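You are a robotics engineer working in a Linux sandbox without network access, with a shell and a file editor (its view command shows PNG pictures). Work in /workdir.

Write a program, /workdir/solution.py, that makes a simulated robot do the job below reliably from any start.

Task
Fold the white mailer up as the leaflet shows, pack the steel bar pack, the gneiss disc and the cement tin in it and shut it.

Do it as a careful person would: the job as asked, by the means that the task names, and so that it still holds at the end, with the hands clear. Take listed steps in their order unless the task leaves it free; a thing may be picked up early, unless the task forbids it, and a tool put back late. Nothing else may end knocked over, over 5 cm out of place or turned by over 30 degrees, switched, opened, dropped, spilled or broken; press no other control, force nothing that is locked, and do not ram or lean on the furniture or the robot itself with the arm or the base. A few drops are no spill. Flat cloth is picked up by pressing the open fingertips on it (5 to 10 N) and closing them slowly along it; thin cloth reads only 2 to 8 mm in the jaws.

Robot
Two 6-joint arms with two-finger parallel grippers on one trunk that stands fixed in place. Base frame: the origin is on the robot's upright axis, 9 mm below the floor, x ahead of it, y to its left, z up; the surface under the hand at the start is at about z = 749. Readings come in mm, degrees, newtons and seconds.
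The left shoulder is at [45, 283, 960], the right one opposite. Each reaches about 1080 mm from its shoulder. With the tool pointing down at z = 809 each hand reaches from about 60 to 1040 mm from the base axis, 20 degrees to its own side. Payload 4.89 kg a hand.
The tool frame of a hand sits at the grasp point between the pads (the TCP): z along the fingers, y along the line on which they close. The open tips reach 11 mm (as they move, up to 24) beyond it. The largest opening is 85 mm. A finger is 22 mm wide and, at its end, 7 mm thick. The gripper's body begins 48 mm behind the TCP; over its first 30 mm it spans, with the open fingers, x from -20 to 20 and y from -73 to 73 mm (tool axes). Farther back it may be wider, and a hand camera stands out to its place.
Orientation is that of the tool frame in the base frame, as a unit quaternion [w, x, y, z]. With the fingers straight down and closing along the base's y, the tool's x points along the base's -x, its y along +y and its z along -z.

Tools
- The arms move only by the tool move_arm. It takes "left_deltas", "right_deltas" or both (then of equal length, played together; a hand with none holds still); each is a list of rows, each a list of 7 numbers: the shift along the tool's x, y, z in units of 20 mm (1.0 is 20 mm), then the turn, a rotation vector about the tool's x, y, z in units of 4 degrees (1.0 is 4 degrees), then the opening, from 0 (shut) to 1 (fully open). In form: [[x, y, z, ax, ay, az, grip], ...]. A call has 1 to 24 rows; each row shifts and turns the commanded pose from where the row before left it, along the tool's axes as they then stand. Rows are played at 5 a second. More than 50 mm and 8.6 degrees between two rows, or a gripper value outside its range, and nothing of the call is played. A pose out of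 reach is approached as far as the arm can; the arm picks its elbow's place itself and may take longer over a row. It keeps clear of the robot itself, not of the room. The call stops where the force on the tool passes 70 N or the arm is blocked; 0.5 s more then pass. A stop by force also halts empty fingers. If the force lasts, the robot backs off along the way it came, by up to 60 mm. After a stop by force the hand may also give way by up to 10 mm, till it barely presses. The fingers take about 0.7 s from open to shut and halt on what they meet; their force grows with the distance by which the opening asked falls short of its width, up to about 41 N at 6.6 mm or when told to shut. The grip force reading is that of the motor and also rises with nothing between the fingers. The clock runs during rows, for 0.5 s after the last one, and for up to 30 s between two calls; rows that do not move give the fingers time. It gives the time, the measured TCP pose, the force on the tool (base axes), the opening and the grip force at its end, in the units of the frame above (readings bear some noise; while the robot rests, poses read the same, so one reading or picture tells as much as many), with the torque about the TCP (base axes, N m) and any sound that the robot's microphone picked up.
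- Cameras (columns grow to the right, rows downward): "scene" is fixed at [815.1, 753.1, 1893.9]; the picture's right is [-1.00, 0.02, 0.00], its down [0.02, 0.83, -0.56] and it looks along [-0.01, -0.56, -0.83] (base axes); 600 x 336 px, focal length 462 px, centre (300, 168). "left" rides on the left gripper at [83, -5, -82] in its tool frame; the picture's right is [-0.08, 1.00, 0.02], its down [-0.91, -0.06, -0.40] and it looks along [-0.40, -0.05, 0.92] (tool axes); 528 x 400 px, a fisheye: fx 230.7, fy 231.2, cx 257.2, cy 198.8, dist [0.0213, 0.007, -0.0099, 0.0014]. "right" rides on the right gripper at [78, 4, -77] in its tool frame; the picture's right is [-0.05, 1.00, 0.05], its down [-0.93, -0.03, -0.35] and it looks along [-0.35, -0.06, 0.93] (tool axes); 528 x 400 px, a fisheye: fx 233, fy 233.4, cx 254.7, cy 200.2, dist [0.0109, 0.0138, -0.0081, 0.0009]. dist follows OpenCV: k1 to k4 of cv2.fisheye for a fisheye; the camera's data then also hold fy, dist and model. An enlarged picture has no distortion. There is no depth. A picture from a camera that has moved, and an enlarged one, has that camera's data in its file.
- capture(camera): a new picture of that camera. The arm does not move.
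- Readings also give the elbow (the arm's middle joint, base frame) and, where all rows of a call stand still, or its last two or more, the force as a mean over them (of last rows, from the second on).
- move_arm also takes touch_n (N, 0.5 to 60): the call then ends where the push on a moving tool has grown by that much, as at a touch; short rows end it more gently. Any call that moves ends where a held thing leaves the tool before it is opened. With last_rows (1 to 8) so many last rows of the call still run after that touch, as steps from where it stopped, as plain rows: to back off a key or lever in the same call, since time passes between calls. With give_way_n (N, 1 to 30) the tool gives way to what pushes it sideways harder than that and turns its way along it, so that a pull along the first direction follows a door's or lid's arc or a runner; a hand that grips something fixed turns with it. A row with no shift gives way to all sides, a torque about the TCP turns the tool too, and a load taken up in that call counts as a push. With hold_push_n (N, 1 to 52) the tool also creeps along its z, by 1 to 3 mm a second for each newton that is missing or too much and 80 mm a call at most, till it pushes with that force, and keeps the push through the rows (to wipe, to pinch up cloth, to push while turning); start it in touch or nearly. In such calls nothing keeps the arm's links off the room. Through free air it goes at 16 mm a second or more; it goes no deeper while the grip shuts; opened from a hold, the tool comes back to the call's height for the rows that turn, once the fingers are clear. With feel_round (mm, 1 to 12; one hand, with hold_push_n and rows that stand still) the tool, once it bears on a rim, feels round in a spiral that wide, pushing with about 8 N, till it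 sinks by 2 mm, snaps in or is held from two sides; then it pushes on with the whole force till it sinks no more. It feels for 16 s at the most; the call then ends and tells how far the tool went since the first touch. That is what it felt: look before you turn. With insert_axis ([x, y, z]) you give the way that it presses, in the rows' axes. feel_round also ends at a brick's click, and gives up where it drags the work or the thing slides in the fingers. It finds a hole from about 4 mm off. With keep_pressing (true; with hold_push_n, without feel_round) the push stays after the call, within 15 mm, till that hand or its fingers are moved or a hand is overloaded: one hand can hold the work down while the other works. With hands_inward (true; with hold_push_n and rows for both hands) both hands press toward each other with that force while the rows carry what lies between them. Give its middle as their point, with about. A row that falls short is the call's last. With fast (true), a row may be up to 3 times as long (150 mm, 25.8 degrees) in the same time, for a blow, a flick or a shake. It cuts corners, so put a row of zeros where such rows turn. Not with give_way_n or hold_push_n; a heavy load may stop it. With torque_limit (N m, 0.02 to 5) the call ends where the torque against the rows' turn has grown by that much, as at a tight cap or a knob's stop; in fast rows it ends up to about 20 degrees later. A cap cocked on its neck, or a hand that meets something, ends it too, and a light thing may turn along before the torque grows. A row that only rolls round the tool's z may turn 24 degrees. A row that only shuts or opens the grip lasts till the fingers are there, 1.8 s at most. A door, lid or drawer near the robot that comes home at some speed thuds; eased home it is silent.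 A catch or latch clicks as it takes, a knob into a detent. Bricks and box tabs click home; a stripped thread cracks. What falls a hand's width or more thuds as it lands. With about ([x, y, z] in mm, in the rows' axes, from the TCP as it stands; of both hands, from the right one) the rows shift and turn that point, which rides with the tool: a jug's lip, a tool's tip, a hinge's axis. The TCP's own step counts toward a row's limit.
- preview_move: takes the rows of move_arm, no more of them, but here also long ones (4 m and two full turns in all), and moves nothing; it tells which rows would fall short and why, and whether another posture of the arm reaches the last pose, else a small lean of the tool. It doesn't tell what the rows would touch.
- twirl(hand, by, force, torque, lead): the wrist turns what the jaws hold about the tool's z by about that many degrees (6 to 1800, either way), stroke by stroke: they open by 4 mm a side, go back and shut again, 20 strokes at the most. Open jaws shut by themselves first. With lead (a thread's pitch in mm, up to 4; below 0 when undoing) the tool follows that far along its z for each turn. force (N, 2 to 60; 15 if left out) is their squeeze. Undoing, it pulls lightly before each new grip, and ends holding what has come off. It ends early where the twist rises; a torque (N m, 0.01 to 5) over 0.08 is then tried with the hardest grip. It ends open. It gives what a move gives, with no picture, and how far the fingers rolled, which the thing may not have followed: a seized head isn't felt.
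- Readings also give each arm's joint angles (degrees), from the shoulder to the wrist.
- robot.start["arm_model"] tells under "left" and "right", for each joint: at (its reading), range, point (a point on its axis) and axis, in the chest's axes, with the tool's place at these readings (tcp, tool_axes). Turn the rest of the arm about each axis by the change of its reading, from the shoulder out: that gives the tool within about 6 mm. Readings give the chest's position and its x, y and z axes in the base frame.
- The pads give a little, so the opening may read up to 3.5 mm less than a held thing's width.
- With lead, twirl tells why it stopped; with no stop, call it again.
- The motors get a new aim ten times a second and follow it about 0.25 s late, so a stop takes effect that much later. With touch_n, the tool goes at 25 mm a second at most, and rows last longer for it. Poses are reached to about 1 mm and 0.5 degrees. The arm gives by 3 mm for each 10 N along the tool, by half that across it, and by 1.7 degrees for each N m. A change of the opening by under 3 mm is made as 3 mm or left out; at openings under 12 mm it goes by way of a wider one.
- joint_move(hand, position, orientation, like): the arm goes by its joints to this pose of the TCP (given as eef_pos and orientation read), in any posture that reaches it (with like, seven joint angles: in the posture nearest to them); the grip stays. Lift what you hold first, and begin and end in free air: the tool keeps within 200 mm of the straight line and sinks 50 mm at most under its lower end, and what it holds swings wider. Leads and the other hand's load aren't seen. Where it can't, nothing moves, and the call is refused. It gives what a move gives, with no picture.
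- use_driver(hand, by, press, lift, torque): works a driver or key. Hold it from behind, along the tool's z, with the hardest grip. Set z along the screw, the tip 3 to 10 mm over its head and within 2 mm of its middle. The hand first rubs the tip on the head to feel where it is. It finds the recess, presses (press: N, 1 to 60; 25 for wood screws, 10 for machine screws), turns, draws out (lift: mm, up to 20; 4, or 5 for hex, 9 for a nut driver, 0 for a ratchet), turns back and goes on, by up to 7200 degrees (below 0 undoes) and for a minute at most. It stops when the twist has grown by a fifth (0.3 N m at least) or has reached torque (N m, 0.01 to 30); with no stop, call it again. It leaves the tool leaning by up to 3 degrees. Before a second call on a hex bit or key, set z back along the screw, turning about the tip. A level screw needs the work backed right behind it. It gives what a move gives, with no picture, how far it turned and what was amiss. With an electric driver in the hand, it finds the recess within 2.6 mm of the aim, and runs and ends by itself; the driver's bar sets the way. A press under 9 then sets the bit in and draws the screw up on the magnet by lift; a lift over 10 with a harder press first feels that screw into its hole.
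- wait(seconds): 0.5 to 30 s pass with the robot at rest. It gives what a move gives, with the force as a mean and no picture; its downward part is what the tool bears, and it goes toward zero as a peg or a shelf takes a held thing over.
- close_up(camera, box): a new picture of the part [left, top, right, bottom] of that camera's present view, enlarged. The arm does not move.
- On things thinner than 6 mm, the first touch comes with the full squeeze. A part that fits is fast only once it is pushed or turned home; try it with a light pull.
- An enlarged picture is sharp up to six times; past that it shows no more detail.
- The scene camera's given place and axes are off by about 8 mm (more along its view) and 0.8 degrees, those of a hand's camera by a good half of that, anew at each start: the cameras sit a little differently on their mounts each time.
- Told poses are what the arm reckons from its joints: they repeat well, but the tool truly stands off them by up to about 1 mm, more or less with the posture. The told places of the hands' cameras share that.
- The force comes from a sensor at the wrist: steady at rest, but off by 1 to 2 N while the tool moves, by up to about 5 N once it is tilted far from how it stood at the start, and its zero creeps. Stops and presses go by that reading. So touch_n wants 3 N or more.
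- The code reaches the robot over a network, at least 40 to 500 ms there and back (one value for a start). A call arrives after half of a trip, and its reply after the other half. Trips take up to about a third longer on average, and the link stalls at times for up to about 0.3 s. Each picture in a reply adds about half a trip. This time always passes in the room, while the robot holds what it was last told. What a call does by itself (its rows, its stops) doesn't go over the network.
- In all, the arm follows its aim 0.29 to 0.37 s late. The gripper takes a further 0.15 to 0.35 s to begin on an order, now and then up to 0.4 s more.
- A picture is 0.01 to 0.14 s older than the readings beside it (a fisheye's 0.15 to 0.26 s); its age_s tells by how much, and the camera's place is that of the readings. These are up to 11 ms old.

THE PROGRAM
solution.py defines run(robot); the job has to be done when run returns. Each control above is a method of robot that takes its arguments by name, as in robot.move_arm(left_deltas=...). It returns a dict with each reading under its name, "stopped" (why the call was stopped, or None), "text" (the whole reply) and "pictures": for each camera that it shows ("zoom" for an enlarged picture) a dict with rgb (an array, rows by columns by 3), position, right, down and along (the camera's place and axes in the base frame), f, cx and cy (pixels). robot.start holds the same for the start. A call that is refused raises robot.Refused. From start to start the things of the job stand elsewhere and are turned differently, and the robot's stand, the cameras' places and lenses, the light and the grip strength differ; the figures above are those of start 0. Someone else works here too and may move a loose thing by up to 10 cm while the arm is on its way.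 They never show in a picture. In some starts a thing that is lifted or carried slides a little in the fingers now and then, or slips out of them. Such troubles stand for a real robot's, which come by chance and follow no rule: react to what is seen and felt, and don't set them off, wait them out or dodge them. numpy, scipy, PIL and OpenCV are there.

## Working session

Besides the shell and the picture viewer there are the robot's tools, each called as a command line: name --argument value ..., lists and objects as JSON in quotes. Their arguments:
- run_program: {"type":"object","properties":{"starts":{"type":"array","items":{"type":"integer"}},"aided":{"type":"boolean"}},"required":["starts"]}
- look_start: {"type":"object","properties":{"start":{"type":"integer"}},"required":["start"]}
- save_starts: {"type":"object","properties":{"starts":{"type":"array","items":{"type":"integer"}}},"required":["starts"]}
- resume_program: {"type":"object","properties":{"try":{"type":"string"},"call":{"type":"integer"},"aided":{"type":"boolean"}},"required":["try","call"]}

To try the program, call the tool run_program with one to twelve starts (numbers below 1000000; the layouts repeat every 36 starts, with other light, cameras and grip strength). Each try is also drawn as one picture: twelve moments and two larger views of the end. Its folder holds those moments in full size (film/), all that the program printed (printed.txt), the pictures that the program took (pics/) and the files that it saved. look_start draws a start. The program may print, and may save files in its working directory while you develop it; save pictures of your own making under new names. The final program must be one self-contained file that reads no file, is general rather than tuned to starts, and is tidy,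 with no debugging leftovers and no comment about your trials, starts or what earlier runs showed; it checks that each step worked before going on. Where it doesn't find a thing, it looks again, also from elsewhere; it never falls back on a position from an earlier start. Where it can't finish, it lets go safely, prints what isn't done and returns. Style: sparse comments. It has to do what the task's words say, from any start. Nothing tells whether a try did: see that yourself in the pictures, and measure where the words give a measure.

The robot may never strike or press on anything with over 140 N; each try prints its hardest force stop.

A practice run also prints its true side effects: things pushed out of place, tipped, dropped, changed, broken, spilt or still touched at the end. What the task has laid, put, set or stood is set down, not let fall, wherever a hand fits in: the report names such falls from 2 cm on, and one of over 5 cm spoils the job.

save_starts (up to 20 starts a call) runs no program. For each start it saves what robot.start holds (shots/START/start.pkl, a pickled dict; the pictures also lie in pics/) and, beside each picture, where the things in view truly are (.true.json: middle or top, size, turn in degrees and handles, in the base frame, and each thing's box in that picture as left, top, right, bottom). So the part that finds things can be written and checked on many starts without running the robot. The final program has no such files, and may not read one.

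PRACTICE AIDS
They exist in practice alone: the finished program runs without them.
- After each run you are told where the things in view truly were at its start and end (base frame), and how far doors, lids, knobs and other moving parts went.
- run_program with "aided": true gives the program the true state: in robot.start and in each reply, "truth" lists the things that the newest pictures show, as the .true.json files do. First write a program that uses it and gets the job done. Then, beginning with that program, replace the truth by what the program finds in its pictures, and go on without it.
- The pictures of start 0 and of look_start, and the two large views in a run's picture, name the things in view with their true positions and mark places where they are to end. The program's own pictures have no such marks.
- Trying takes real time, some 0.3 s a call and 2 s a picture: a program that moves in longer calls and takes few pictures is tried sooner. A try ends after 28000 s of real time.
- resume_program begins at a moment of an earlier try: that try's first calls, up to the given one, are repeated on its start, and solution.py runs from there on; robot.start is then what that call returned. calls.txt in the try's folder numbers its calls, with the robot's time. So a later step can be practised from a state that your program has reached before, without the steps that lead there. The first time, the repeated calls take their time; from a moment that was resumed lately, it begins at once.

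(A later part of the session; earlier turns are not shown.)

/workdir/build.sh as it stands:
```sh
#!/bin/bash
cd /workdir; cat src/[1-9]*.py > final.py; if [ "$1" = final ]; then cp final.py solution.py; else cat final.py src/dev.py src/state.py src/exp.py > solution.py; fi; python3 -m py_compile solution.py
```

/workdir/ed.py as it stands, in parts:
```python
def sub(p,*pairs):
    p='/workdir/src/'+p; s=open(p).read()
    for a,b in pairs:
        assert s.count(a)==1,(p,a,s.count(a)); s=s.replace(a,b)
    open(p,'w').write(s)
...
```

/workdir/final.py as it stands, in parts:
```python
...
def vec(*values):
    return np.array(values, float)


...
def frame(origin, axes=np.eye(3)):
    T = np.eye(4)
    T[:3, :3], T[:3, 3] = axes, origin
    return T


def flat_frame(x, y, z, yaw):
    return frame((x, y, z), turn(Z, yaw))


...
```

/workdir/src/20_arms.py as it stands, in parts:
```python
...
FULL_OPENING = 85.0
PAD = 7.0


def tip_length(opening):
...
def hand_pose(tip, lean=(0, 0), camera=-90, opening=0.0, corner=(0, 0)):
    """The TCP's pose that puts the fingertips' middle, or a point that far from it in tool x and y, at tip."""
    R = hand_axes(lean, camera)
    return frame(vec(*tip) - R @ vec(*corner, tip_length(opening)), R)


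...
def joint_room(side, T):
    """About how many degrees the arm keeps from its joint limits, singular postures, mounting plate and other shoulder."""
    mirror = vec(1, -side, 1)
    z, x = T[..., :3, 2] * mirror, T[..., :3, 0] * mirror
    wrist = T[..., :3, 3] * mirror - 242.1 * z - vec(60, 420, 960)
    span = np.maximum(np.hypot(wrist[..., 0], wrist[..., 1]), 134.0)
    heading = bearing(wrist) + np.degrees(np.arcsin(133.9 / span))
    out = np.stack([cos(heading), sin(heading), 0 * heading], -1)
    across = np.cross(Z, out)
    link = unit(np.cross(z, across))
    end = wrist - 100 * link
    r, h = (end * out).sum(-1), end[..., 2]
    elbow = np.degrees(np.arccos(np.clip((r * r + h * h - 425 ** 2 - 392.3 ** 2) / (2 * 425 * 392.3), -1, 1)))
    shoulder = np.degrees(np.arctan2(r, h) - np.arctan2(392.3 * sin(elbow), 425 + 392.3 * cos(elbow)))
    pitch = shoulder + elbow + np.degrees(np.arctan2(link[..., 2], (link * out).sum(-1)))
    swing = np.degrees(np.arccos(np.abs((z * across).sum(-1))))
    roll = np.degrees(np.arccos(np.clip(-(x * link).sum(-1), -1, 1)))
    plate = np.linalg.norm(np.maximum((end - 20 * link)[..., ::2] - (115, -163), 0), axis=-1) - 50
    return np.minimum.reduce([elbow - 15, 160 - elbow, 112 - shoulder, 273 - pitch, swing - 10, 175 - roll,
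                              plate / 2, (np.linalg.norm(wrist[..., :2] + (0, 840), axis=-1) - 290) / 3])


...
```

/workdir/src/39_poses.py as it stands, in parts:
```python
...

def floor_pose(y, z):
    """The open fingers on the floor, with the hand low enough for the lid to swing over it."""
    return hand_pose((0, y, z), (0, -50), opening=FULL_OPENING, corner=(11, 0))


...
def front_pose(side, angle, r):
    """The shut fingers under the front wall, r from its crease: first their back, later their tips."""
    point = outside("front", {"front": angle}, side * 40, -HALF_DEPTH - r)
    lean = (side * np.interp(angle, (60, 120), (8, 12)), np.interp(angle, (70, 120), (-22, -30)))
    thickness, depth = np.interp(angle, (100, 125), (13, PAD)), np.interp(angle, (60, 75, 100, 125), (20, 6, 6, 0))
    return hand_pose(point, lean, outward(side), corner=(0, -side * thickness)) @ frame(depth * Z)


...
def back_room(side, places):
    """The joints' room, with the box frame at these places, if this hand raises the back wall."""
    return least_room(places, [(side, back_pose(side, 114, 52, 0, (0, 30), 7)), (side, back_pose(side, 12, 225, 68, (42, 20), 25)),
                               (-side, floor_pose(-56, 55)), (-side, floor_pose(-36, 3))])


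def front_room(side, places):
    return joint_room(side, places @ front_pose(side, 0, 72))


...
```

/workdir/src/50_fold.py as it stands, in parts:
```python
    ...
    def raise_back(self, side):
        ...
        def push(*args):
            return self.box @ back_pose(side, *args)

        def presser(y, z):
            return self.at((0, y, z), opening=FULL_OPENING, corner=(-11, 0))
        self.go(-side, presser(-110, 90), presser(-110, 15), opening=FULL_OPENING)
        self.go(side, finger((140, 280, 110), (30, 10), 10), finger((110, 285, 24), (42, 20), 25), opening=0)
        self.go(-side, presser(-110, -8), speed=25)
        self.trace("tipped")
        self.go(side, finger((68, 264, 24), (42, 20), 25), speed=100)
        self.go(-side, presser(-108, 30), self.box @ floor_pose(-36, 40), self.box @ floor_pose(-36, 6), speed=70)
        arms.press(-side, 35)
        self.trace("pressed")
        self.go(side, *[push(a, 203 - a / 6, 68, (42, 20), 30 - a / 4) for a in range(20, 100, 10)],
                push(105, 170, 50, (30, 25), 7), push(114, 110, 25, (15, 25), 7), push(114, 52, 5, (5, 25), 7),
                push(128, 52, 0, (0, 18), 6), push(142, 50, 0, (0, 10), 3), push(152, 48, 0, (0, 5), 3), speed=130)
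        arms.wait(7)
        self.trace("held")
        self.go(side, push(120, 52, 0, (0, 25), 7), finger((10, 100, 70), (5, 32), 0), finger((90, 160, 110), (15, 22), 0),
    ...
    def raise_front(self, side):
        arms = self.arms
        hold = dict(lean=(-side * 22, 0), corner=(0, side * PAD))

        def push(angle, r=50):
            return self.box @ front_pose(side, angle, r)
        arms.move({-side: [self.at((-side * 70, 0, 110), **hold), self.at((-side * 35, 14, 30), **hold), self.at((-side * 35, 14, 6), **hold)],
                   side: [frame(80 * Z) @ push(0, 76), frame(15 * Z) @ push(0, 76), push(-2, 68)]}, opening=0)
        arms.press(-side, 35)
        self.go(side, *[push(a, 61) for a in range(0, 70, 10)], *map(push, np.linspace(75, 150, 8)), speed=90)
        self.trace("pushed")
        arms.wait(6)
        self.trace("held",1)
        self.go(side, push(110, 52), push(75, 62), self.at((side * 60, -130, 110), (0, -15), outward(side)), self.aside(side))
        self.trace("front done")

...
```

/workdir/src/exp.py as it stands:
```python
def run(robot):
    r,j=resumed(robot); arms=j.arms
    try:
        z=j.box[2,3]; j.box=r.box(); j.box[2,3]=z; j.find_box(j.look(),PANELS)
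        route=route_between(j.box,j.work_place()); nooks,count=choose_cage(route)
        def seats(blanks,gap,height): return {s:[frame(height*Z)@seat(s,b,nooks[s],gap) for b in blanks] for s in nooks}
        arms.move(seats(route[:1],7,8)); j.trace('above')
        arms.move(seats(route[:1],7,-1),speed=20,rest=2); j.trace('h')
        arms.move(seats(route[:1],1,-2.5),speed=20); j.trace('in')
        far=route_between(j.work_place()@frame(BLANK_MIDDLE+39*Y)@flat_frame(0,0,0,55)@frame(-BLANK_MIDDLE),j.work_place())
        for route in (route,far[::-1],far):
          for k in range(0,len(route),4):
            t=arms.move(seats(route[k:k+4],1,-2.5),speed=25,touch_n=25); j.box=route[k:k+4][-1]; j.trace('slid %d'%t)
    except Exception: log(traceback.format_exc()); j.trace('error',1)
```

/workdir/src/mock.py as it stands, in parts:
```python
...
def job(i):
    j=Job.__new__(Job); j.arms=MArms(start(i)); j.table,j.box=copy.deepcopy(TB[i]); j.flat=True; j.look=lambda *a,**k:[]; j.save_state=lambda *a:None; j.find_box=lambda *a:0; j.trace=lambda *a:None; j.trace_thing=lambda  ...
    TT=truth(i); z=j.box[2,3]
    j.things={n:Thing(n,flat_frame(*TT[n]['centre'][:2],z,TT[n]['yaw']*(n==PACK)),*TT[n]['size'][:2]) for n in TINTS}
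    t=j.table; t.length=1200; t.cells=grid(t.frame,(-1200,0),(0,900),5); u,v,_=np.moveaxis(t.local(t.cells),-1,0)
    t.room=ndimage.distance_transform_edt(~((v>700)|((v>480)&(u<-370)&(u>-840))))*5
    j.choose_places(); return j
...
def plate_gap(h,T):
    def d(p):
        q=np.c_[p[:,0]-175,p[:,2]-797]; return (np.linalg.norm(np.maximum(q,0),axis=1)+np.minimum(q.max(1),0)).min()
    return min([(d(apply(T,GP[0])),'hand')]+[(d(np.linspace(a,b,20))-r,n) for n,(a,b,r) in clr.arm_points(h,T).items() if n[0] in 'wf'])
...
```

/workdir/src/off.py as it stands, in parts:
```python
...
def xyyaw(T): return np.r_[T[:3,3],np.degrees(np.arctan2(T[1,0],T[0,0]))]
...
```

```bash
cd /workdir && cat src/dev.py src/exp_full.py src/mock.py src/mock_fold.py src/mock_plan.py src/off.py src/clr.py; cat lg.sh
```

```text
import time, traceback
np.set_printoptions(precision=1,suppress=True,linewidth=220)
LOG=open('log.txt','w')
def log(*a): print(*a,file=LOG,flush=True)
class Spy:
    def __init__(s,robot):
        s.r=robot; s.start=robot.start; s.Refused=robot.Refused; s.T={}; s.n=0; s.see(robot.start); globals()['AIDED']=bool(s.T)
    def see(s,r):
        t=r.get('truth') or []
        if isinstance(t,dict): t=t['things']
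        s.live=[k['name'].replace('white mailer ','') for k in t]
        s.T.update(zip(s.live,t))
    def __getattr__(s,n):
        def f(**k):
            r=getattr(s.r,n)(**k); s.n+=1; s.see(r)
            for l in r['text'].splitlines():
                if n in('move_arm','wait') and not l.startswith(('left','right','chest','clock')) and 'as was asked' not in l: log('      >>',s.n,l[:150])
            return r
        return f
    def box(s):
        m=s.T['white mailer']; o=vec(*m['centre'][:2],m['foot_top_z'][0]); yaw=m['yaw']
        return flat_frame(*o,yaw)
    def angles(s):
        return ' '.join('%s=%.0f'%(''.join(w[0] for w in n.split()),s.T[n]['now']) for n in sorted(s.live) if abs(s.T[n].get('now',0))>=1 and (not ONLY or any(o in n for o in ONLY)))
def zoombox(cam,p,hw):
    d=p-cam['position']; z=d@cam['along']; u=cam['cx']+cam['f']*(d@cam['right'])/z; v=cam['cy']+cam['f']*(d@cam['down'])/z; w=cam['f']*hw/z
    return [max(0,int(u-w*1.78)),max(0,int(v-w)),min(600,int(u+w*1.78)),min(336,int(v+w))]
def trace(self,tag,pic=0):
    a=self.arms; r=a.robot
    if pic and PICS:
        if not hasattr(self,'_cam'): self._cam=r.capture(camera='scene')['pictures']['scene']
        r.close_up(camera='scene',box=zoombox(self._cam,apply(self.box,(0,0,60)),150))
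        if WATCH: r.capture(camera=WATCH)
    b=np.linalg.inv(self.box)@r.box() if AIDED else np.eye(4)
    log('%3d %5.1f %-10s'%(r.n,a.reading['clock'],tag),*['%s%s e%.0f w%.0f F%s'%(HAND[h][0],self.local(a.tip(h)).round().astype(int),np.linalg.norm((a.pose(h)-a.aim[h])[:3,3]),a.width(h),(self.box[:3,:3].T@a.force(h)).round().astype(int)) for h in(-1,1)],
        'box',np.r_[b[:2,3],bearing(b[:3,0]),r.T['white mailer']['tilt'] if AIDED else 0].round().astype(int),r.angles())
Job.trace=trace
def trace_thing(self,t):
    k=self.arms.robot.T.get(t.name)
    if k: log('   thing',t.name,'err',(t.middle[:2]-k['centre'][:2]),'size',vec(t.length,t.width),vec(*k['size']),'yaw err %.0f'%(wrap(2*(bearing(t.place[:3,0])-k['yaw']))/2) if t.name==PACK else '')
Job.trace_thing=trace_thing
WATCH=None
PICS=True
def true_thing(r,n,z):
    t=r.T[n]; return Thing(n,flat_frame(*t['centre'][:2],z,t['yaw']),*t['size'][:2])
_rows=Arms.rows
def rows(self,paths,speed):
    o=_rows(self,paths,speed)
    for s,p in o.items():
        m=joint_room(s,np.array(p)).min()
        if m<0: log('      !! room',HAND[s],round(m))
    return o
Arms.rows=rows
ONLY=()
import pickle, sys
LOOKS=open('looks.pkl','wb')
_look=Job.look
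def look(self,*sides,tag=None):
    V=_look(self,*sides); r=self.arms.robot; a=self.arms
    if AIDED: self._cam=r.capture(camera='scene')['pictures']['scene']
    tag=tag or sys._getframe(1).f_code.co_name
    pickle.dump(dict(tag=tag,n=r.n,box=self.box,T=dict(r.T),live=r.live,views=[({**v.lens,'rgb':cv2.imencode('.png',v.lens['rgb'])[1]},v.side,v.mount.copy(),a.pose(v.side),a.width(v.side)) for v in V]),LOOKS); LOOKS.flush()
    return V
Job.look=look
def save_state(self,tag):
    log('== state',tag,'call',self.arms.robot.n)
    pickle.dump(dict(box=self.box,mounts=self.mounts,table=self.table.__dict__,station=self.station,more=dict(shift=self.shift),things={n:t.__dict__ for n,t in self.things.items()},flat=self.flat,opening=self.arms.opening,aim=self.arms.aim,angles=getattr(self,'angles',{})),open(f'state_{tag}.pkl','wb'))
Job.save_state=save_state
def resumed(robot):
    import base64,zlib
    r=Spy(robot); j=Job(r); s=pickle.loads(zlib.decompress(base64.b64decode(STATE)))
    j.box,j.mounts,j.station,j.flat=s['box'],s['mounts'],s['station'],s['flat']; j.angles=s.get('angles',{})
    j.table=Table.__new__(Table); j.table.__dict__.update(s['table']); t=j.table
    t.cells=grid(t.frame,(-t.length,0),(0,900),t.STEP); t.room=t.room.astype(float)*4
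    for n,d in s['things'].items():
        j.things[n]=Thing.__new__(Thing); j.things[n].__dict__.update(d)
    j.__dict__.update(s.get('more',{}))
    for h in HAND:
        if j.arms.width(h)<5: j.arms.opening[h]=0
    j._cam=r.capture(camera='scene')['pictures']['scene']; globals()['AIDED']=bool(r.T)
    return r,j
def run(robot):
    r=Spy(robot); j=Job(r)
    try:
        j.survey(); j.trace('survey'); log('z err %.1f'%(j.box[2,3]-r.box()[2,3]),'station',j.station,j.table.length,j.mounts)
        for t in j.things.values(): j.trace_thing(t)
        j.place_blank(); j.save_state('placed')
        j.fold_tray(); j.save_state('tray')
        z=j.box[2,3]; j.box=r.box(); j.box[2,3]=z
        for n in (PACK,DISC,TIN): j.pack(n)
        j.look(tag='all packed'); j.box=r.box(); j.box[2,3]=z; j.save_state('packed')
        j.close()
    except Exception: log(traceback.format_exc()); j.trace('error',1)
"""kinematic mock: reach check of the fixed moves for a given work place"""
import sys; sys.path[:0]=['/workdir/src','/workdir']
from off import *; from final import *; import final, copy
final.log=lambda *a: None
np.set_printoptions(precision=0,suppress=True,linewidth=220)
TB=pickle.load(open('/workdir/pics/tables.pkl','rb'))
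class MArms(Arms):
    def __init__(s,st):
        s.reading=st; s.aim={h:Arms.pose(s,h) for h in HAND}; s.opening={1:85,-1:85}; s.heard=''; s.carrying=False; s.rec=[]; s.tag=''
    def pose(s,h): return s.aim[h]
    def width(s,h): return s.opening[h]
    def wait(s,t): pass
    def move(s,paths,speed=200,opening=None,rest=0,**o):
        P=s.rows(paths,speed)
        f=sys._getframe(1)
        while f.f_code.co_name in('go','grip','press','let_up'): f=f.f_back
        n=len(next(iter(P.values())))
        s.rec.append((f.f_code.co_name,f.f_lineno,{h:np.array(P.get(h,[s.aim[h]]*n)) for h in HAND},list(P)))
        for h,p in P.items():
            s.aim[h]=p[-1]
            if opening is not None: s.opening[h]=opening
        return False
def job(i):
    j=Job.__new__(Job); j.arms=MArms(start(i)); j.table,j.box=copy.deepcopy(TB[i]); j.flat=True; j.look=lambda *a,**k:[]; j.save_state=lambda *a:None; j.find_box=lambda *a:0; j.trace=lambda *a:None; j.trace_thing=lambda *a:None
    TT=truth(i); z=j.box[2,3]
    j.things={n:Thing(n,flat_frame(*TT[n]['centre'][:2],z,TT[n]['yaw']*(n==PACK)),*TT[n]['size'][:2]) for n in TINTS}
    t=j.table; t.length=1200; t.cells=grid(t.frame,(-1200,0),(0,900),5); u,v,_=np.moveaxis(t.local(t.cells),-1,0)
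    t.room=ndimage.distance_transform_edt(~((v>700)|((v>480)&(u<-370)&(u>-840))))*5
    j.choose_places(); return j
def rooms(j):
    R={}
    for n,l,P,moved in j.arms.rec:
        for h in moved:
            m=joint_room(h,P[h]).min(); k=(n,l,HAND[h][0]); R[k]=min(R.get(k,99),m)
    return R
import inspect
exec(inspect.getsource(joint_room).replace('def joint_room','def room_parts').replace('np.minimum.reduce([elbow - 15,','np.array([np.where(elbow>15,elbow-15,810.3-np.hypot(r,h)),'))
PN=['far','near','shoulder','pitch','swing','roll','plate','other']
def rooms(j):
    R={}
    for n,l,P,moved in j.arms.rec:
        for h in moved:
            m=room_parts(h,P[h]).min(1)
            for q,x in zip(PN,m):
                k='%s:%d%s/%s'%(n[:9],l,HAND[h][0],q); R[k]=min(R.get(k,99),x)
    return R
def bad(j,lim=2): 
    R=rooms(j); return ' '.join('%s %.0f'%(k,R[k]) for k in sorted(R,key=R.get) if R[k]<lim)
def sim_place(j,out):
    final.find_thing=lambda name,*a: copy.deepcopy(j.things[name]); final.calibrate=lambda v,T,h:T
    j.table.refine_edge=lambda *a:1; pass
    def pick(name,side,camera,lean):
        t=j.things[name]; out.append('%s%s/%d%s'%(HAND[side][0].upper(),name.split()[-1],lean,j.table.local(t.middle)[:2].round().astype(int)))
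        j.arms.grip=lambda s,o: j.arms.opening.update({s:t.span(camera)}) or t.span(camera)
        r=Job.pick(j,name,side,camera,lean); del j.arms.grip; return r
    def slide(nooks,route):
        out.append('<%s %d>'%(','.join(n[0][:2] for n in nooks.values()),len(route))); Job.slide(j,nooks,route)
    j.pick=pick; j.slide=slide
    j.look_round(); j.place_blank()
import clr
GP={w:np.concatenate([p[::7] for p in clr.parts(w).values()]) for w in(0,)}
def plate_gap(h,T):
    def d(p):
        q=np.c_[p[:,0]-175,p[:,2]-797]; return (np.linalg.norm(np.maximum(q,0),axis=1)+np.minimum(q.max(1),0)).min()
    return min([(d(apply(T,GP[0])),'hand')]+[(d(np.linspace(a,b,20))-r,n) for n,(a,b,r) in clr.arm_points(h,T).items() if n[0] in 'wf'])
def plate(j,lim=20):
    R={}
    for n,l,P,moved in j.arms.rec:
        for h in moved:
            for T in P[h]:
                if T[0,3]<600:
                    d,what=plate_gap(h,T); k='%s:%d%s.%s'%(n[:9],l,HAND[h][0],what); R[k]=min(R.get(k,99),d)
    return ' '.join('%s/plate %.0f'%(k,R[k]) for k in sorted(R,key=R.get) if R[k]<lim)
def stand(j,lim=45):
    R={}; n=unit([0,-250,190]); up=unit([0,190,250])
    def d(p):
        q=j.table.local(p)-(0,490,0); a=q@up; 
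        return np.sqrt(np.maximum(abs(q[:,0]+605)-235,0)**2+np.maximum(abs(a-160)-160,0)**2+np.maximum(q@n,0)**2).min()
    for f,l,P,moved in j.arms.rec:
        for h in moved:
            for T in P[h]:
                m=min([d(apply(T,GP[0][::5]))]+[d(np.linspace(a,b,8))-r for a,b,r in clr.arm_points(h,T).values()])
                k='%s:%d%s'%(f[:9],l,HAND[h][0]); R[k]=min(R.get(k,99),m)
    return ' '.join('%s/stand %.0f'%(k,R[k]) for k in sorted(R,key=R.get) if R[k]<lim)
def armarm(j,lim=25):
    R={}
    for f,l,P,moved in j.arms.rec:
        for A,B in zip(P[1],P[-1]):
            m=clr.armarm(np.eye(4),A,B); k='%s:%d/%s-%s'%(f[:9],l,*m[1:]); R[k]=min(R.get(k,99),m[0])
    return ' '.join('%s %.0f'%(k,R[k]) for k in sorted(R,key=R.get) if R[k]<lim)
def tray(j,first,lim=15):
    R={}; F=panel_frames(clr.TRAY); inv=np.linalg.inv(j.box)
    def d(p):
        q=apply(inv,p); return min(np.linalg.norm(np.maximum(abs(q-c)-h,0),axis=1).min() for c,h in(((0,64,150),(84,5,91)),((0,66,125),(145,8,45)),((100,0,33),(5,63,33)),((-100,0,33),(5,63,33)),((0,-62,32),(100,2,32))))
    for f,l,P,moved in j.arms.rec[first:]:
        for h in moved:
            for T in P[h]:
                m=min([d(apply(T,GP[0][::2]))]+[d(np.linspace(a,b,12))-r for a,b,r in clr.arm_points(h,T).values()])
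                k='%s:%d%s'%(f[:9],l,HAND[h][0]); R[k]=min(R.get(k,99),m)
    return ' '.join('%s/tray %.0f'%(k,R[k]) for k in sorted(R,key=R.get) if R[k]<lim)
import sys; sys.path[:0]=['/workdir/src']
from mock import *
for i in (map(int,sys.argv[1:]) if sys.argv[1:] else range(36)):
    j=job(i); W=j.work_place()
    j.box=W; j.arms.aim={h:j.aside(h) for h in HAND}; j.arms.rec=[]
    j.fold_tray(); j.close()
    print('%2d'%i,'yaw %.0f u %.0f'%(xyyaw(W)[3],j.station),xyyaw(j.shift)[[0,1,3]],'%.0f %.0f'%(blank_room(W),tray_room(j.box)),j.hand_for(back_room,1),j.hand_for(front_room,-1),bad(j,4)[:330],plate(j),stand(j),armarm(j))
import sys,time; sys.path[:0]=['/workdir/src']
from mock import *
for i in (map(int,sys.argv[1:]) if sys.argv[1:] else range(36)):
    j=job(i); out=[]; t0=time.time(); k=999
    try:
        sim_place(j,out); out.append('|'); j.flat=False; j.withdraw(); k=len(j.arms.rec)
        for n in (PACK,DISC,TIN): j.pack(n)
    except Failed as e: out.append('FAILED '+str(e))
    print(i,' '.join(out),'%.0fs'%(time.time()-t0),'##',bad(j,0),plate(j),stand(j,25),armarm(j),tray(j,k,2.5))
"""offline helpers"""
import numpy as np, json, cv2, glob, pickle
def load(f):
    c=json.load(open(f[:-4]+'.json')); c={k:(np.array(v) if isinstance(v,list) else v) for k,v in c.items()}
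    c['rgb']=cv2.imread(f)[:,:,::-1].copy(); return c
def project(c,P):
    d=np.asarray(P,float)-c['position']; x,y,z=d@c['right'],d@c['down'],d@c['along']
    if c.get('model')=='fisheye':
        r=np.hypot(x,y)+1e-9; t=np.arctan2(r,z); k=c['dist']; s=t*(1+k[0]*t**2+k[1]*t**4+k[2]*t**6+k[3]*t**8)/r
        s=np.where(t<1.25,s,1e3)
    else: s=1/np.maximum(z,1e-3)
    return np.stack([c['cx']+c['f']*x*s,c['cy']+c.get('fy',c['f'])*y*s],-1)
def warp(c,P):
    u=project(c,P).astype(np.float32); return cv2.remap(c['rgb'],u[...,0],u[...,1],cv2.INTER_LINEAR)
def truth(i):
    T={}
    for f in glob.glob(f'/workdir/shots/{i}/pics/*.true.json'):
        for t in json.load(open(f))['things']: T[t['name']]=t
    return T
def start(i): return pickle.load(open(f'/workdir/shots/{i}/start.pkl','rb'))
def true_box(i):
    import final
    m=truth(i)['white mailer']; return final.flat_frame(*m['centre'][:2],m['foot_top_z'][0],m['yaw'])
def start_views(i):
    import final
    s=start(i); a=final.Arms(type('R',(),{'start':s})); return [final.View(s['pictures'][final.HAND[h]],h,np.zeros(6),a.pose(h),a.width(h)) for h in(-1,1)]
def xyyaw(T): return np.r_[T[:3,3],np.degrees(np.arctan2(T[1,0],T[0,0]))]
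def saved_views(d):
    import final
    o,T=pickle.load(open(f'/workdir/runs/{d}/views.pkl','rb')); M={1:np.zeros(6),-1:np.zeros(6)}
    return [(t,final.View(p,s,M[s],H,w)) for t,p,s,H,w in o],T
def show(ims,cols,f='/workdir/pics/m.png'):
    ims=[np.uint8(np.clip(np.nan_to_num(i),0,255)) for i in ims]; ims=[np.dstack([i]*3) if i.ndim==2 else i[...,::-1] for i in ims]
    h=max(i.shape[0] for i in ims); w=max(i.shape[1] for i in ims); ims=[np.pad(i,((0,h-i.shape[0]+2),(0,w-i.shape[1]+2),(0,0))) for i in ims]
    while len(ims)%cols: ims.append(ims[0]*0)
    cv2.imwrite(f,np.vstack([np.hstack(ims[r:r+cols]) for r in range(0,len(ims),cols)]))
def looks(d):
    import final
    f=open(f'/workdir/runs/{d}/looks.pkl','rb'); out=[]
    while True:
        try: L=pickle.load(f)
        except Exception: return out
        L['V']=[final.View({**p,'rgb':cv2.imdecode(p['rgb'],1)},s,m,H,w) for p,s,m,H,w in L['views']]
        if 'white mailer' in L['T']:
            m=L['T']['white mailer']; L['true']=final.flat_frame(*m['centre'][:2],L['box'][2,3] if L['box'] is not None else 0,m['yaw'])
        out.append(L)
"""offline clearance checker"""
import sys; sys.path.insert(0,'/workdir')
from final import *
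def boxpts(x,y,d,st=3):
    g=[np.linspace(a,b,max(2,int(abs(b-a)/st)+1)) for a,b in(x,y,d)]
    return np.stack(np.meshgrid(*g),-1).reshape(-1,3)
def parts(w):
    t=tip_length(w); P={}
    def add(n,p,z0): p=p.copy(); p[:,2]=z0-p[:,2]; P[n]=np.r_[P.get(n,np.zeros((0,3))),p]
    for s in(1,-1):
        add('pad%+d'%s,boxpts((-11,11),(s*w/2,s*(w/2+7)),(0,37),2),t)
        add('bak%+d'%s,boxpts((-7.5,7.5),(s*(w/2+7),s*(w/2+13)),(6,45),2),t)
        d0=24-t
        for d in np.arange(40+d0,103,3):
            y=np.interp(d,(40+d0,50+d0,87,103),(w/2+15,w/2+31,62+w*.03,50+w*.2))
            add('link%+d'%s,boxpts((-20,20),(s*(0 if d>72 else w/2*(72-d)/(32-d0)),s*y),(d,d)),24)
    a=np.linspace(0,360,60)
    for d in np.arange(105,320,5): add('body',np.c_[42*cos(a),42*sin(a),0*a+d],24)
    add('conn',boxpts((-55,-40),(-12,12),(105,145)),24)
    add('cam',boxpts((62,102),(-20,20),(88,128)),24); add('cam',boxpts((40,70),(-10,10),(120,160)),24)
    return P
def dist(poly,q):
    poly=np.array(poly,float); a=poly; e=np.roll(poly,-1,0)-a
    r=q[:,None,:2]-a; t=np.clip((r*e).sum(-1)/(e*e).sum(-1),0,1); d=np.linalg.norm(r-t[...,None]*e,axis=-1).min(1)
    cr=((a[:,1]>q[:,None,1])!=(a[:,1]+e[:,1]>q[:,None,1]))&(q[:,None,0]<a[:,0]+e[:,0]*(q[:,None,1]-a[:,1])/(e[:,1]+1e-12))
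    d=np.where(cr.sum(1)%2==1,-d,d); h=abs(q[:,2]-1.5)-1.5
    return np.where((d<0)&(h<0),d,np.hypot(np.maximum(d,0),np.maximum(h,0)))
def clear(T,w=0,angles={},tilt=None,lim=12):
    """parts nearer than lim to panels; negative = how far inside the outline it pierces"""
    F=panel_frames(angles); out=[]
    for n,p in parts(w).items():
        p=apply(T,p)
        if p[:,2].min()<lim/2 and not n.startswith(('pad','bak')): out.append('%s/table %.0f'%(n,p[:,2].min()))
        for k,(_,_,_,poly) in PANELS.items():
            M=F[k] if tilt is None else tilt@F[k]
            q=apply(np.linalg.inv(M),p); q=q[abs(q[:,2]-1.5)<lim+2]
            if len(q):
                d=dist(poly,q).min()
                if d<lim: out.append('%s/%s %.0f'%(n,k if isinstance(k,str) else k[0]+'%+d'%k[1],d))
    return ', '.join(out)
def between(A,wa,B,wb):
    from scipy.spatial import cKDTree
    return min((cKDTree(apply(A,p)).query(apply(B,q)[::3])[0].min().round(),n,m) for n,p in parts(wa).items() for m,q in parts(wb).items())
def seesaw(a,edge=-80):
    R=turn(X,a); p=vec(0,edge,0); return frame(p-R@p,R)
def arm_points(side,T):
    m=vec(1,-side,1); z=T[:3,2]*m; wr=T[:3,3]*m-242.1*z-vec(60,420,960)
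    hd=bearing(wr)+np.degrees(np.arcsin(133.9/np.hypot(*wr[:2]))); out=vec(cos(hd),sin(hd),0); ac=np.cross(Z,out); link=unit(np.cross(z,ac))
    e=wr-100*link; r,h=e@out,e[2]
    el=np.degrees(np.arccos(np.clip((r*r+h*h-425**2-392.3**2)/(2*425*392.3),-1,1)))
    sh=np.degrees(np.arctan2(r,h)-np.arctan2(392.3*sin(el),425+392.3*cos(el)))
    E=425*(sin(sh)*out+cos(sh)*Z); w1=e+127*ac
    caps={'w3':(wr-20*z,wr+100*z,40),'w2':(e-20*link,wr,40),'w1':(w1+45*ac,e,42),'fore':(E-7*ac,w1,40),'elbow':(E-20*ac,E-150*ac,58),'upper':(-138*ac,E-138*ac,52)}
    return {k:((a+vec(60,420,960))*m,(b+vec(60,420,960))*m,r) for k,(a,b,r) in caps.items()}
def armclear(side,box,T,angles={},lim=25):
    F=panel_frames(angles); out=[]
    for n,(a,b,r) in arm_points(side,box@T).items():
        p=apply(np.linalg.inv(box),np.linspace(a,b,40))
        for k,(_,_,_,poly) in PANELS.items():
            d=max(dist(poly,apply(np.linalg.inv(F[k]),p)).min(),0)-r
            if d<lim: out.append('%s/%s %.0f'%(n,k if isinstance(k,str) else k[0]+'%+d'%k[1],d))
        if p[:,2].min()-r<lim and n[0]=='w': out.append('%s/table %.0f'%(n,p[:,2].min()-r))
    return ', '.join(out)
def armarm(box,A,B):
    P=arm_points(1,box@A); Q=arm_points(-1,box@B)
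    return min((np.linalg.norm(np.linspace(a,b,30)[:,None]-np.linspace(c,d,30),axis=-1).min().round()-r-q,n,m) for n,(a,b,r) in P.items() for m,(c,d,q) in Q.items())
TRAY={'front':90,'back':90,**{(n,s):90 for n in('front ear','back ear','outer','top','inner') for s in(1,-1)}}
#!/bin/bash
# ./lg.sh RUN_start [from-regex] : compact log
cd /workdir; sed -n "/${2:-.}/,\$p" runs/$1/log.txt | grep -v '^    [ ~^]*[~^]$\|Traceback\|File "solution.py", line [0-9]*, in \(run\|go\)' | sed 's/  */ /g; s/\[ /[/g' | cut -c1-${W:-200}
```

```bash
cd /workdir && cat ed.py && python3 - <<'E'
from ed import *
sub('39_poses.py',
('''def floor_pose(y, z):
    """The open fingers on the floor, with the hand low enough for the lid to swing over it."""
    return hand_pose((0, y, z), (0, -50), opening=FULL_OPENING, corner=(11, 0))''',
'''def floor_pose(side, y, z):
    """The open fingers on the floor, with the hand low enough for the lid to swing over it."""
    place = flat_frame(0, y - 3, z, 18) if side > 0 else flat_frame(0, y, z, 0)
    return place @ hand_pose((0, 0, 0), (0, -50), opening=FULL_OPENING, corner=(11, 0))'''),
('(-side, floor_pose(-56, 55)), (-side, floor_pose(-36, 3))','(-side, floor_pose(-side, -56, 55)), (-side, floor_pose(-side, -36, 3))'),
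('''    return joint_room(side, places @ front_pose(side, 0, 72))''',
'''    knuckle = places @ vec(side * 45 + 20, -240, 0, 1)
    return np.minimum(joint_room(side, places @ front_pose(side, 0, 72)), knuckle[..., 0] - PLATE_X)'''))
sub('50_fold.py',('self.box @ floor_pose(-36, 40), self.box @ floor_pose(-36, 6)','self.box @ floor_pose(-side, -36, 40), self.box @ floor_pose(-side, -36, 6)'))
sub('20_arms.py',('PAD = 7.0\n','PAD = 7.0\nPLATE_X = 175.0\n'))
E
./build.sh; time python3 src/mock_fold.py 29 35 28 27 7 2 1 14
```

```text
def sub(p,*pairs):
    p='/workdir/src/'+p; s=open(p).read()
    for a,b in pairs:
        assert s.count(a)==1,(p,a,s.count(a)); s=s.replace(a,b)
    open(p,'w').write(s)
def between(p,a,b,new):
    p='/workdir/src/'+p; s=open(p).read(); i=s.index(a); j=s.index(b,i) if b else len(s); open(p,'w').write(s[:i]+new+s[j:])
29 yaw -100 u -160 [-40.  69.   5.] -5 15 -1 -1 raise_fro:1221l/near -5 raise_fro:1224l/near -3 raise_bac:1201r/plate 0 raise_bac:1202r/plate 0 raise_fro:1228l/near 1 fold_ear:1240l/near 2 fold_ear:1241l/near 3 raise_fro:1221l.hand/plate 8 raise_bac:1201r.w2/plate 11 raise_bac:1202r.w2/plate 11 raise_bac:1198r.hand/plate 12 raise_fro:1224l.hand/plate 18  
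35 yaw -99 u -300 [-10.  18.  10.] -5 15 -1 1 raise_bac:1201r/plate -4 raise_bac:1202r/plate -4 raise_bac:1213r/other 1 raise_fro:1221r/other 3 raise_bac:1201r/other 4 raise_bac:1202r/other 4 raise_bac:1212r/other 4 raise_bac:1201r.w2/plate 3 raise_bac:1202r.w2/plate 3  
28 yaw -97 u -300 [ 0. 29.  5.] -1 18 -1 1 raise_bac:1201r/plate 1 raise_bac:1202r/plate 1 raise_bac:1201r.w2/plate 12 raise_bac:1202r.w2/plate 12  
27 yaw -101 u -350 [ 0. 18. 10.] -4 16 -1 1 raise_bac:1201r/plate -2 raise_bac:1202r/plate -2 raise_bac:1213r/other 2 raise_fro:1221r/other 4 raise_bac:1201r.w2/plate 6 raise_bac:1202r.w2/plate 6  
 7 yaw -97 u -290 [-10.   9.   5.] 2 15 -1 1 raise_bac:1201r/plate 3 raise_bac:1202r/plate 3 raise_bac:1201r.w2/plate 16 raise_bac:1202r.w2/plate 16  
 2 yaw -98 u -355 [0. 9. 5.] 2 19 -1 1 raise_bac:1201r/plate 3 raise_bac:1202r/plate 3 raise_bac:1201r.w2/plate 17 raise_bac:1202r.w2/plate 17  
 1 yaw -135 u -605 [0. 9. 5.] 22 19 1 -1    
14 yaw -144 u -470 [-10.  27.  15.] 6 15 1 -1    
real	0m16.414s
user	0m16.346s
sys	0m0.148s
```

```bash
cd /workdir && cat > /tmp/a.py <<'E'
import sys; sys.path[:0]=['/workdir/src']
from mock import *
for i in (29,35,27):
    j=job(i); print(i, xyyaw(j.table.frame))
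    for u in (-180,-210,-240,-270,-300,-330,-360):
        W=j.table.frame@frame((u,80,0)); o=[]
        for rot in(0,10,20,30,45):
            P=np.array([W@flat_frame(0,y-rot/6,z,rot)@hand_pose((0,0,0),(0,-50),opening=85,corner=(11,0)) for y,z in((-56,55),(-36,3))])
            m=room_parts(1,P).min(1); o.append('%d: pl%.0f ot%.0f nr%.0f sw%.0f'%(rot,m[6],m[7],m[1],m[4]))
        print(u,' | '.join(o),' front R %.0f/%.0f L %.0f/%.0f'%tuple(x for s in(1,-1) for x in (joint_room(s,W@front_pose(s,0,72)),plate_gap(s,W@frame(15*Z)@front_pose(s,0,76))[0])))
E
python3 /tmp/a.py
```

```text
29 [ 297.  -51.  741. -100.]
-180 0: pl15 ot-1 nr51 sw32 | 10: pl5 ot9 nr46 sw36 | 20: pl-2 ot19 nr42 sw42 | 30: pl-7 ot29 nr39 sw50 | 45: pl-11 ot45 nr34 sw64  front R 21/-7 L -6/6
-210 0: pl16 ot-9 nr56 sw32 | 10: pl6 ot-0 nr51 sw36 | 20: pl-1 ot10 nr47 sw42 | 30: pl-6 ot21 nr44 sw49 | 45: pl-11 ot36 nr39 sw63  front R 12/-2 L -10/11
-240 0: pl17 ot-17 nr61 sw32 | 10: pl7 ot-9 nr57 sw35 | 20: pl-1 ot1 nr53 sw41 | 30: pl-6 ot12 nr49 sw49 | 45: pl-10 ot28 nr44 sw62  front R 4/3 L -14/16
-270 0: pl17 ot-25 nr67 sw32 | 10: pl7 ot-17 nr62 sw35 | 20: pl-0 ot-7 nr58 sw41 | 30: pl-6 ot3 nr54 sw48 | 45: pl-10 ot19 nr49 sw61  front R -5/8 L -64/-18
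-300 0: pl18 ot-32 nr73 sw31 | 10: pl8 ot-24 nr68 sw35 | 20: pl-0 ot-15 nr63 sw40 | 30: pl-5 ot-5 nr59 sw48 | 45: pl-8 ot11 nr54 sw61  front R -13/13 L -20/-46
-330 0: pl19 ot-38 nr79 sw31 | 10: pl8 ot-31 nr74 sw35 | 20: pl0 ot-22 nr69 sw40 | 30: pl-5 ot-12 nr65 sw47 | 45: pl-7 ot3 nr60 sw60  front R -21/18 L -20/31
-360 0: pl19 ot-42 nr86 sw31 | 10: pl9 ot-37 nr80 sw35 | 20: pl1 ot-29 nr75 sw40 | 30: pl-5 ot-19 nr71 sw47 | 45: pl-5 ot-4 nr65 sw59  front R -28/23 L -20/36
35 [319. -96. 733. -99.]
-180 0: pl7 ot16 nr44 sw34 | 10: pl-2 ot25 nr40 sw38 | 20: pl-8 ot36 nr36 sw45 | 30: pl-13 ot46 nr33 sw54 | 45: pl-15 ot62 nr29 sw69  front R 32/13 L 2/26
-210 0: pl8 ot7 nr49 sw33 | 10: pl-1 ot17 nr45 sw38 | 20: pl-8 ot27 nr41 sw45 | 30: pl-12 ot37 nr38 sw53 | 45: pl-14 ot53 nr34 sw68  front R 29/18 L -1/30
-240 0: pl9 ot-1 nr54 sw33 | 10: pl-1 ot8 nr50 sw37 | 20: pl-7 ot18 nr46 sw44 | 30: pl-12 ot29 nr43 sw52 | 45: pl-12 ot44 nr38 sw66  front R 20/23 L -5/35
-270 0: pl9 ot-9 nr60 sw33 | 10: pl0 ot-0 nr55 sw37 | 20: pl-7 ot10 nr51 sw43 | 30: pl-11 ot20 nr48 sw51 | 45: pl-9 ot36 nr43 sw65  front R 12/27 L -8/40
-300 0: pl10 ot-16 nr65 sw32 | 10: pl1 ot-8 nr61 sw37 | 20: pl-6 ot2 nr57 sw43 | 30: pl-10 ot12 nr53 sw50 | 45: pl-7 ot28 nr48 sw64  front R 4/32 L -11/45
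-330 0: pl11 ot-23 nr71 sw32 | 10: pl1 ot-15 nr66 sw36 | 20: pl-5 ot-6 nr62 sw42 | 30: pl-9 ot4 nr58 sw50 | 45: pl-4 ot20 nr53 sw63  front R -4/37 L -14/49
-360 0: pl12 ot-28 nr77 sw32 | 10: pl2 ot-22 nr72 sw36 | 20: pl-4 ot-13 nr68 sw42 | 30: pl-7 ot-3 nr64 sw49 | 45: pl-2 ot12 nr59 sw62  front R -12/41 L -23/21
27 [ 309. -147.  734. -101.]
-180 0: pl7 ot30 nr36 sw34 | 10: pl-2 ot40 nr32 sw39 | 20: pl-8 ot50 nr29 sw46 | 30: pl-12 ot61 nr26 sw55 | 45: pl-15 ot76 nr22 sw71  front R 24/9 L 9/24
-210 0: pl8 ot21 nr41 sw33 | 10: pl-1 ot31 nr37 sw38 | 20: pl-8 ot41 nr34 sw45 | 30: pl-12 ot52 nr30 sw54 | 45: pl-15 ot67 nr26 sw69  front R 29/14 L 5/30
-240 0: pl9 ot13 nr46 sw33 | 10: pl-1 ot22 nr42 sw38 | 20: pl-7 ot32 nr38 sw44 | 30: pl-12 ot43 nr35 sw53 | 45: pl-14 ot59 nr31 sw67  front R 34/20 L 2/35
-270 0: pl10 ot5 nr51 sw33 | 10: pl0 ot14 nr47 sw37 | 20: pl-7 ot24 nr43 sw44 | 30: pl-11 ot34 nr40 sw52 | 45: pl-12 ot50 nr35 sw66  front R 26/26 L -2/41
-300 0: pl11 ot-3 nr57 sw32 | 10: pl1 ot6 nr52 sw37 | 20: pl-6 ot16 nr48 sw43 | 30: pl-10 ot26 nr45 sw51 | 45: pl-9 ot42 nr40 sw65  front R 18/31 L -5/47
-330 0: pl11 ot-10 nr62 sw32 | 10: pl2 ot-2 nr57 sw36 | 20: pl-5 ot8 nr53 sw42 | 30: pl-9 ot18 nr50 sw50 | 45: pl-6 ot34 nr45 sw64  front R 10/37 L -8/52
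-360 0: pl12 ot-16 nr68 sw32 | 10: pl3 ot-9 nr63 sw36 | 20: pl-4 ot0 nr59 sw42 | 30: pl-7 ot10 nr55 sw49 | 45: pl-3 ot26 nr50 sw63  front R 2/43 L -10/58
```

```bash
cd /workdir && python3 - <<'E'
from ed import *
sub('39_poses.py',
('''    place = flat_frame(0, y - 3, z, 18) if side > 0 else flat_frame(0, y, z, 0)
    return place @ hand_pose''','''    return flat_frame(0, y, z, 8 * (side > 0)) @ hand_pose'''),
("lean = (side * np.interp(angle, (60, 120), (8, 12)),","lean = (side * 12,"),
("vec(side * 45 + 20, -240, 0, 1)","vec(side * 55 + 20, -208, 0, 1)"))
sub('20_arms.py',('- 290) / 3','- 265) / 3'))
sub('50_fold.py',('frame(80 * Z) @ push(0, 76), frame(15 * Z) @ push(0, 76)','frame(80 * Z) @ push(0, 74), frame(15 * Z) @ push(0, 74)'))
E
./build.sh; time python3 src/mock_fold.py 29 35 28 27 7 2 1 14
```

```text
29 yaw -100 u -205 [ 0. 69.  5.] 3 16 -1 1 fold_ear:1239l/near 3 fold_ear:1240l/near 3 raise_fro:1220r.hand/plate 1 raise_fro:1223r.hand/plate 12 raise_bac:1197r.hand/plate 16  
35 yaw -99 u -270 [ 0. 39.  5.] 2 16 -1 1 raise_bac:1200r/plate 3 raise_bac:1201r/plate 3 raise_bac:1200r.w2/plate 16 raise_bac:1201r.w2/plate 16  
28 yaw -97 u -275 [ 0. 29.  5.] 6 16 -1 1    
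27 yaw -101 u -320 [-20.  18.  10.] 3 15 -1 1  raise_bac:1200r.w2/plate 19 raise_bac:1201r.w2/plate 19  
 7 yaw -97 u -265 [ 0. 19.  5.] 7 18 -1 1    
 2 yaw -98 u -335 [0. 9. 5.] 7 17 -1 1    
 1 yaw -135 u -605 [0. 9. 5.] 22 19 1 -1    
14 yaw -144 u -470 [-10.  27.  15.] 6 15 1 -1    
real	0m16.473s
user	0m16.568s
sys	0m0.072s
```

```bash
cd /workdir && cp src/exp_full.py src/exp.py && ./build.sh && time python3 src/mock_plan.py 1 29 14 35
```

```text
1 Rtin/0[-482  367] Ldisc/15[-913  171] <wi,wi 8> | Rpack/15[-186  196] Ldisc/15[-960   80] Rtin/15[-240  360] 0s ##     
29 Lpack/0[-241  298] Ltin/0[-363  274] <wi,wi 27> | Lpack/15[-240  480] Ldisc/15[-862  328] Rtin/15[-120  480] 0s ##     
14 Rtin/0[-289  192] Rdisc/0[-343   68] <wi,wi 24> | Lpack/15[-867   58] Rdisc/15[-100  320] Rtin/15[-100  200] 0s ##     
35 Ltin/0[-288  199] Rdisc/0[-199  138] <fr,wi 37> | Lpack/15[-919  151] Rdisc/15[-140  480] Rtin/15[-280  500] 0s ##     
real	0m6.748s
user	0m6.829s
sys	0m0.092s
```

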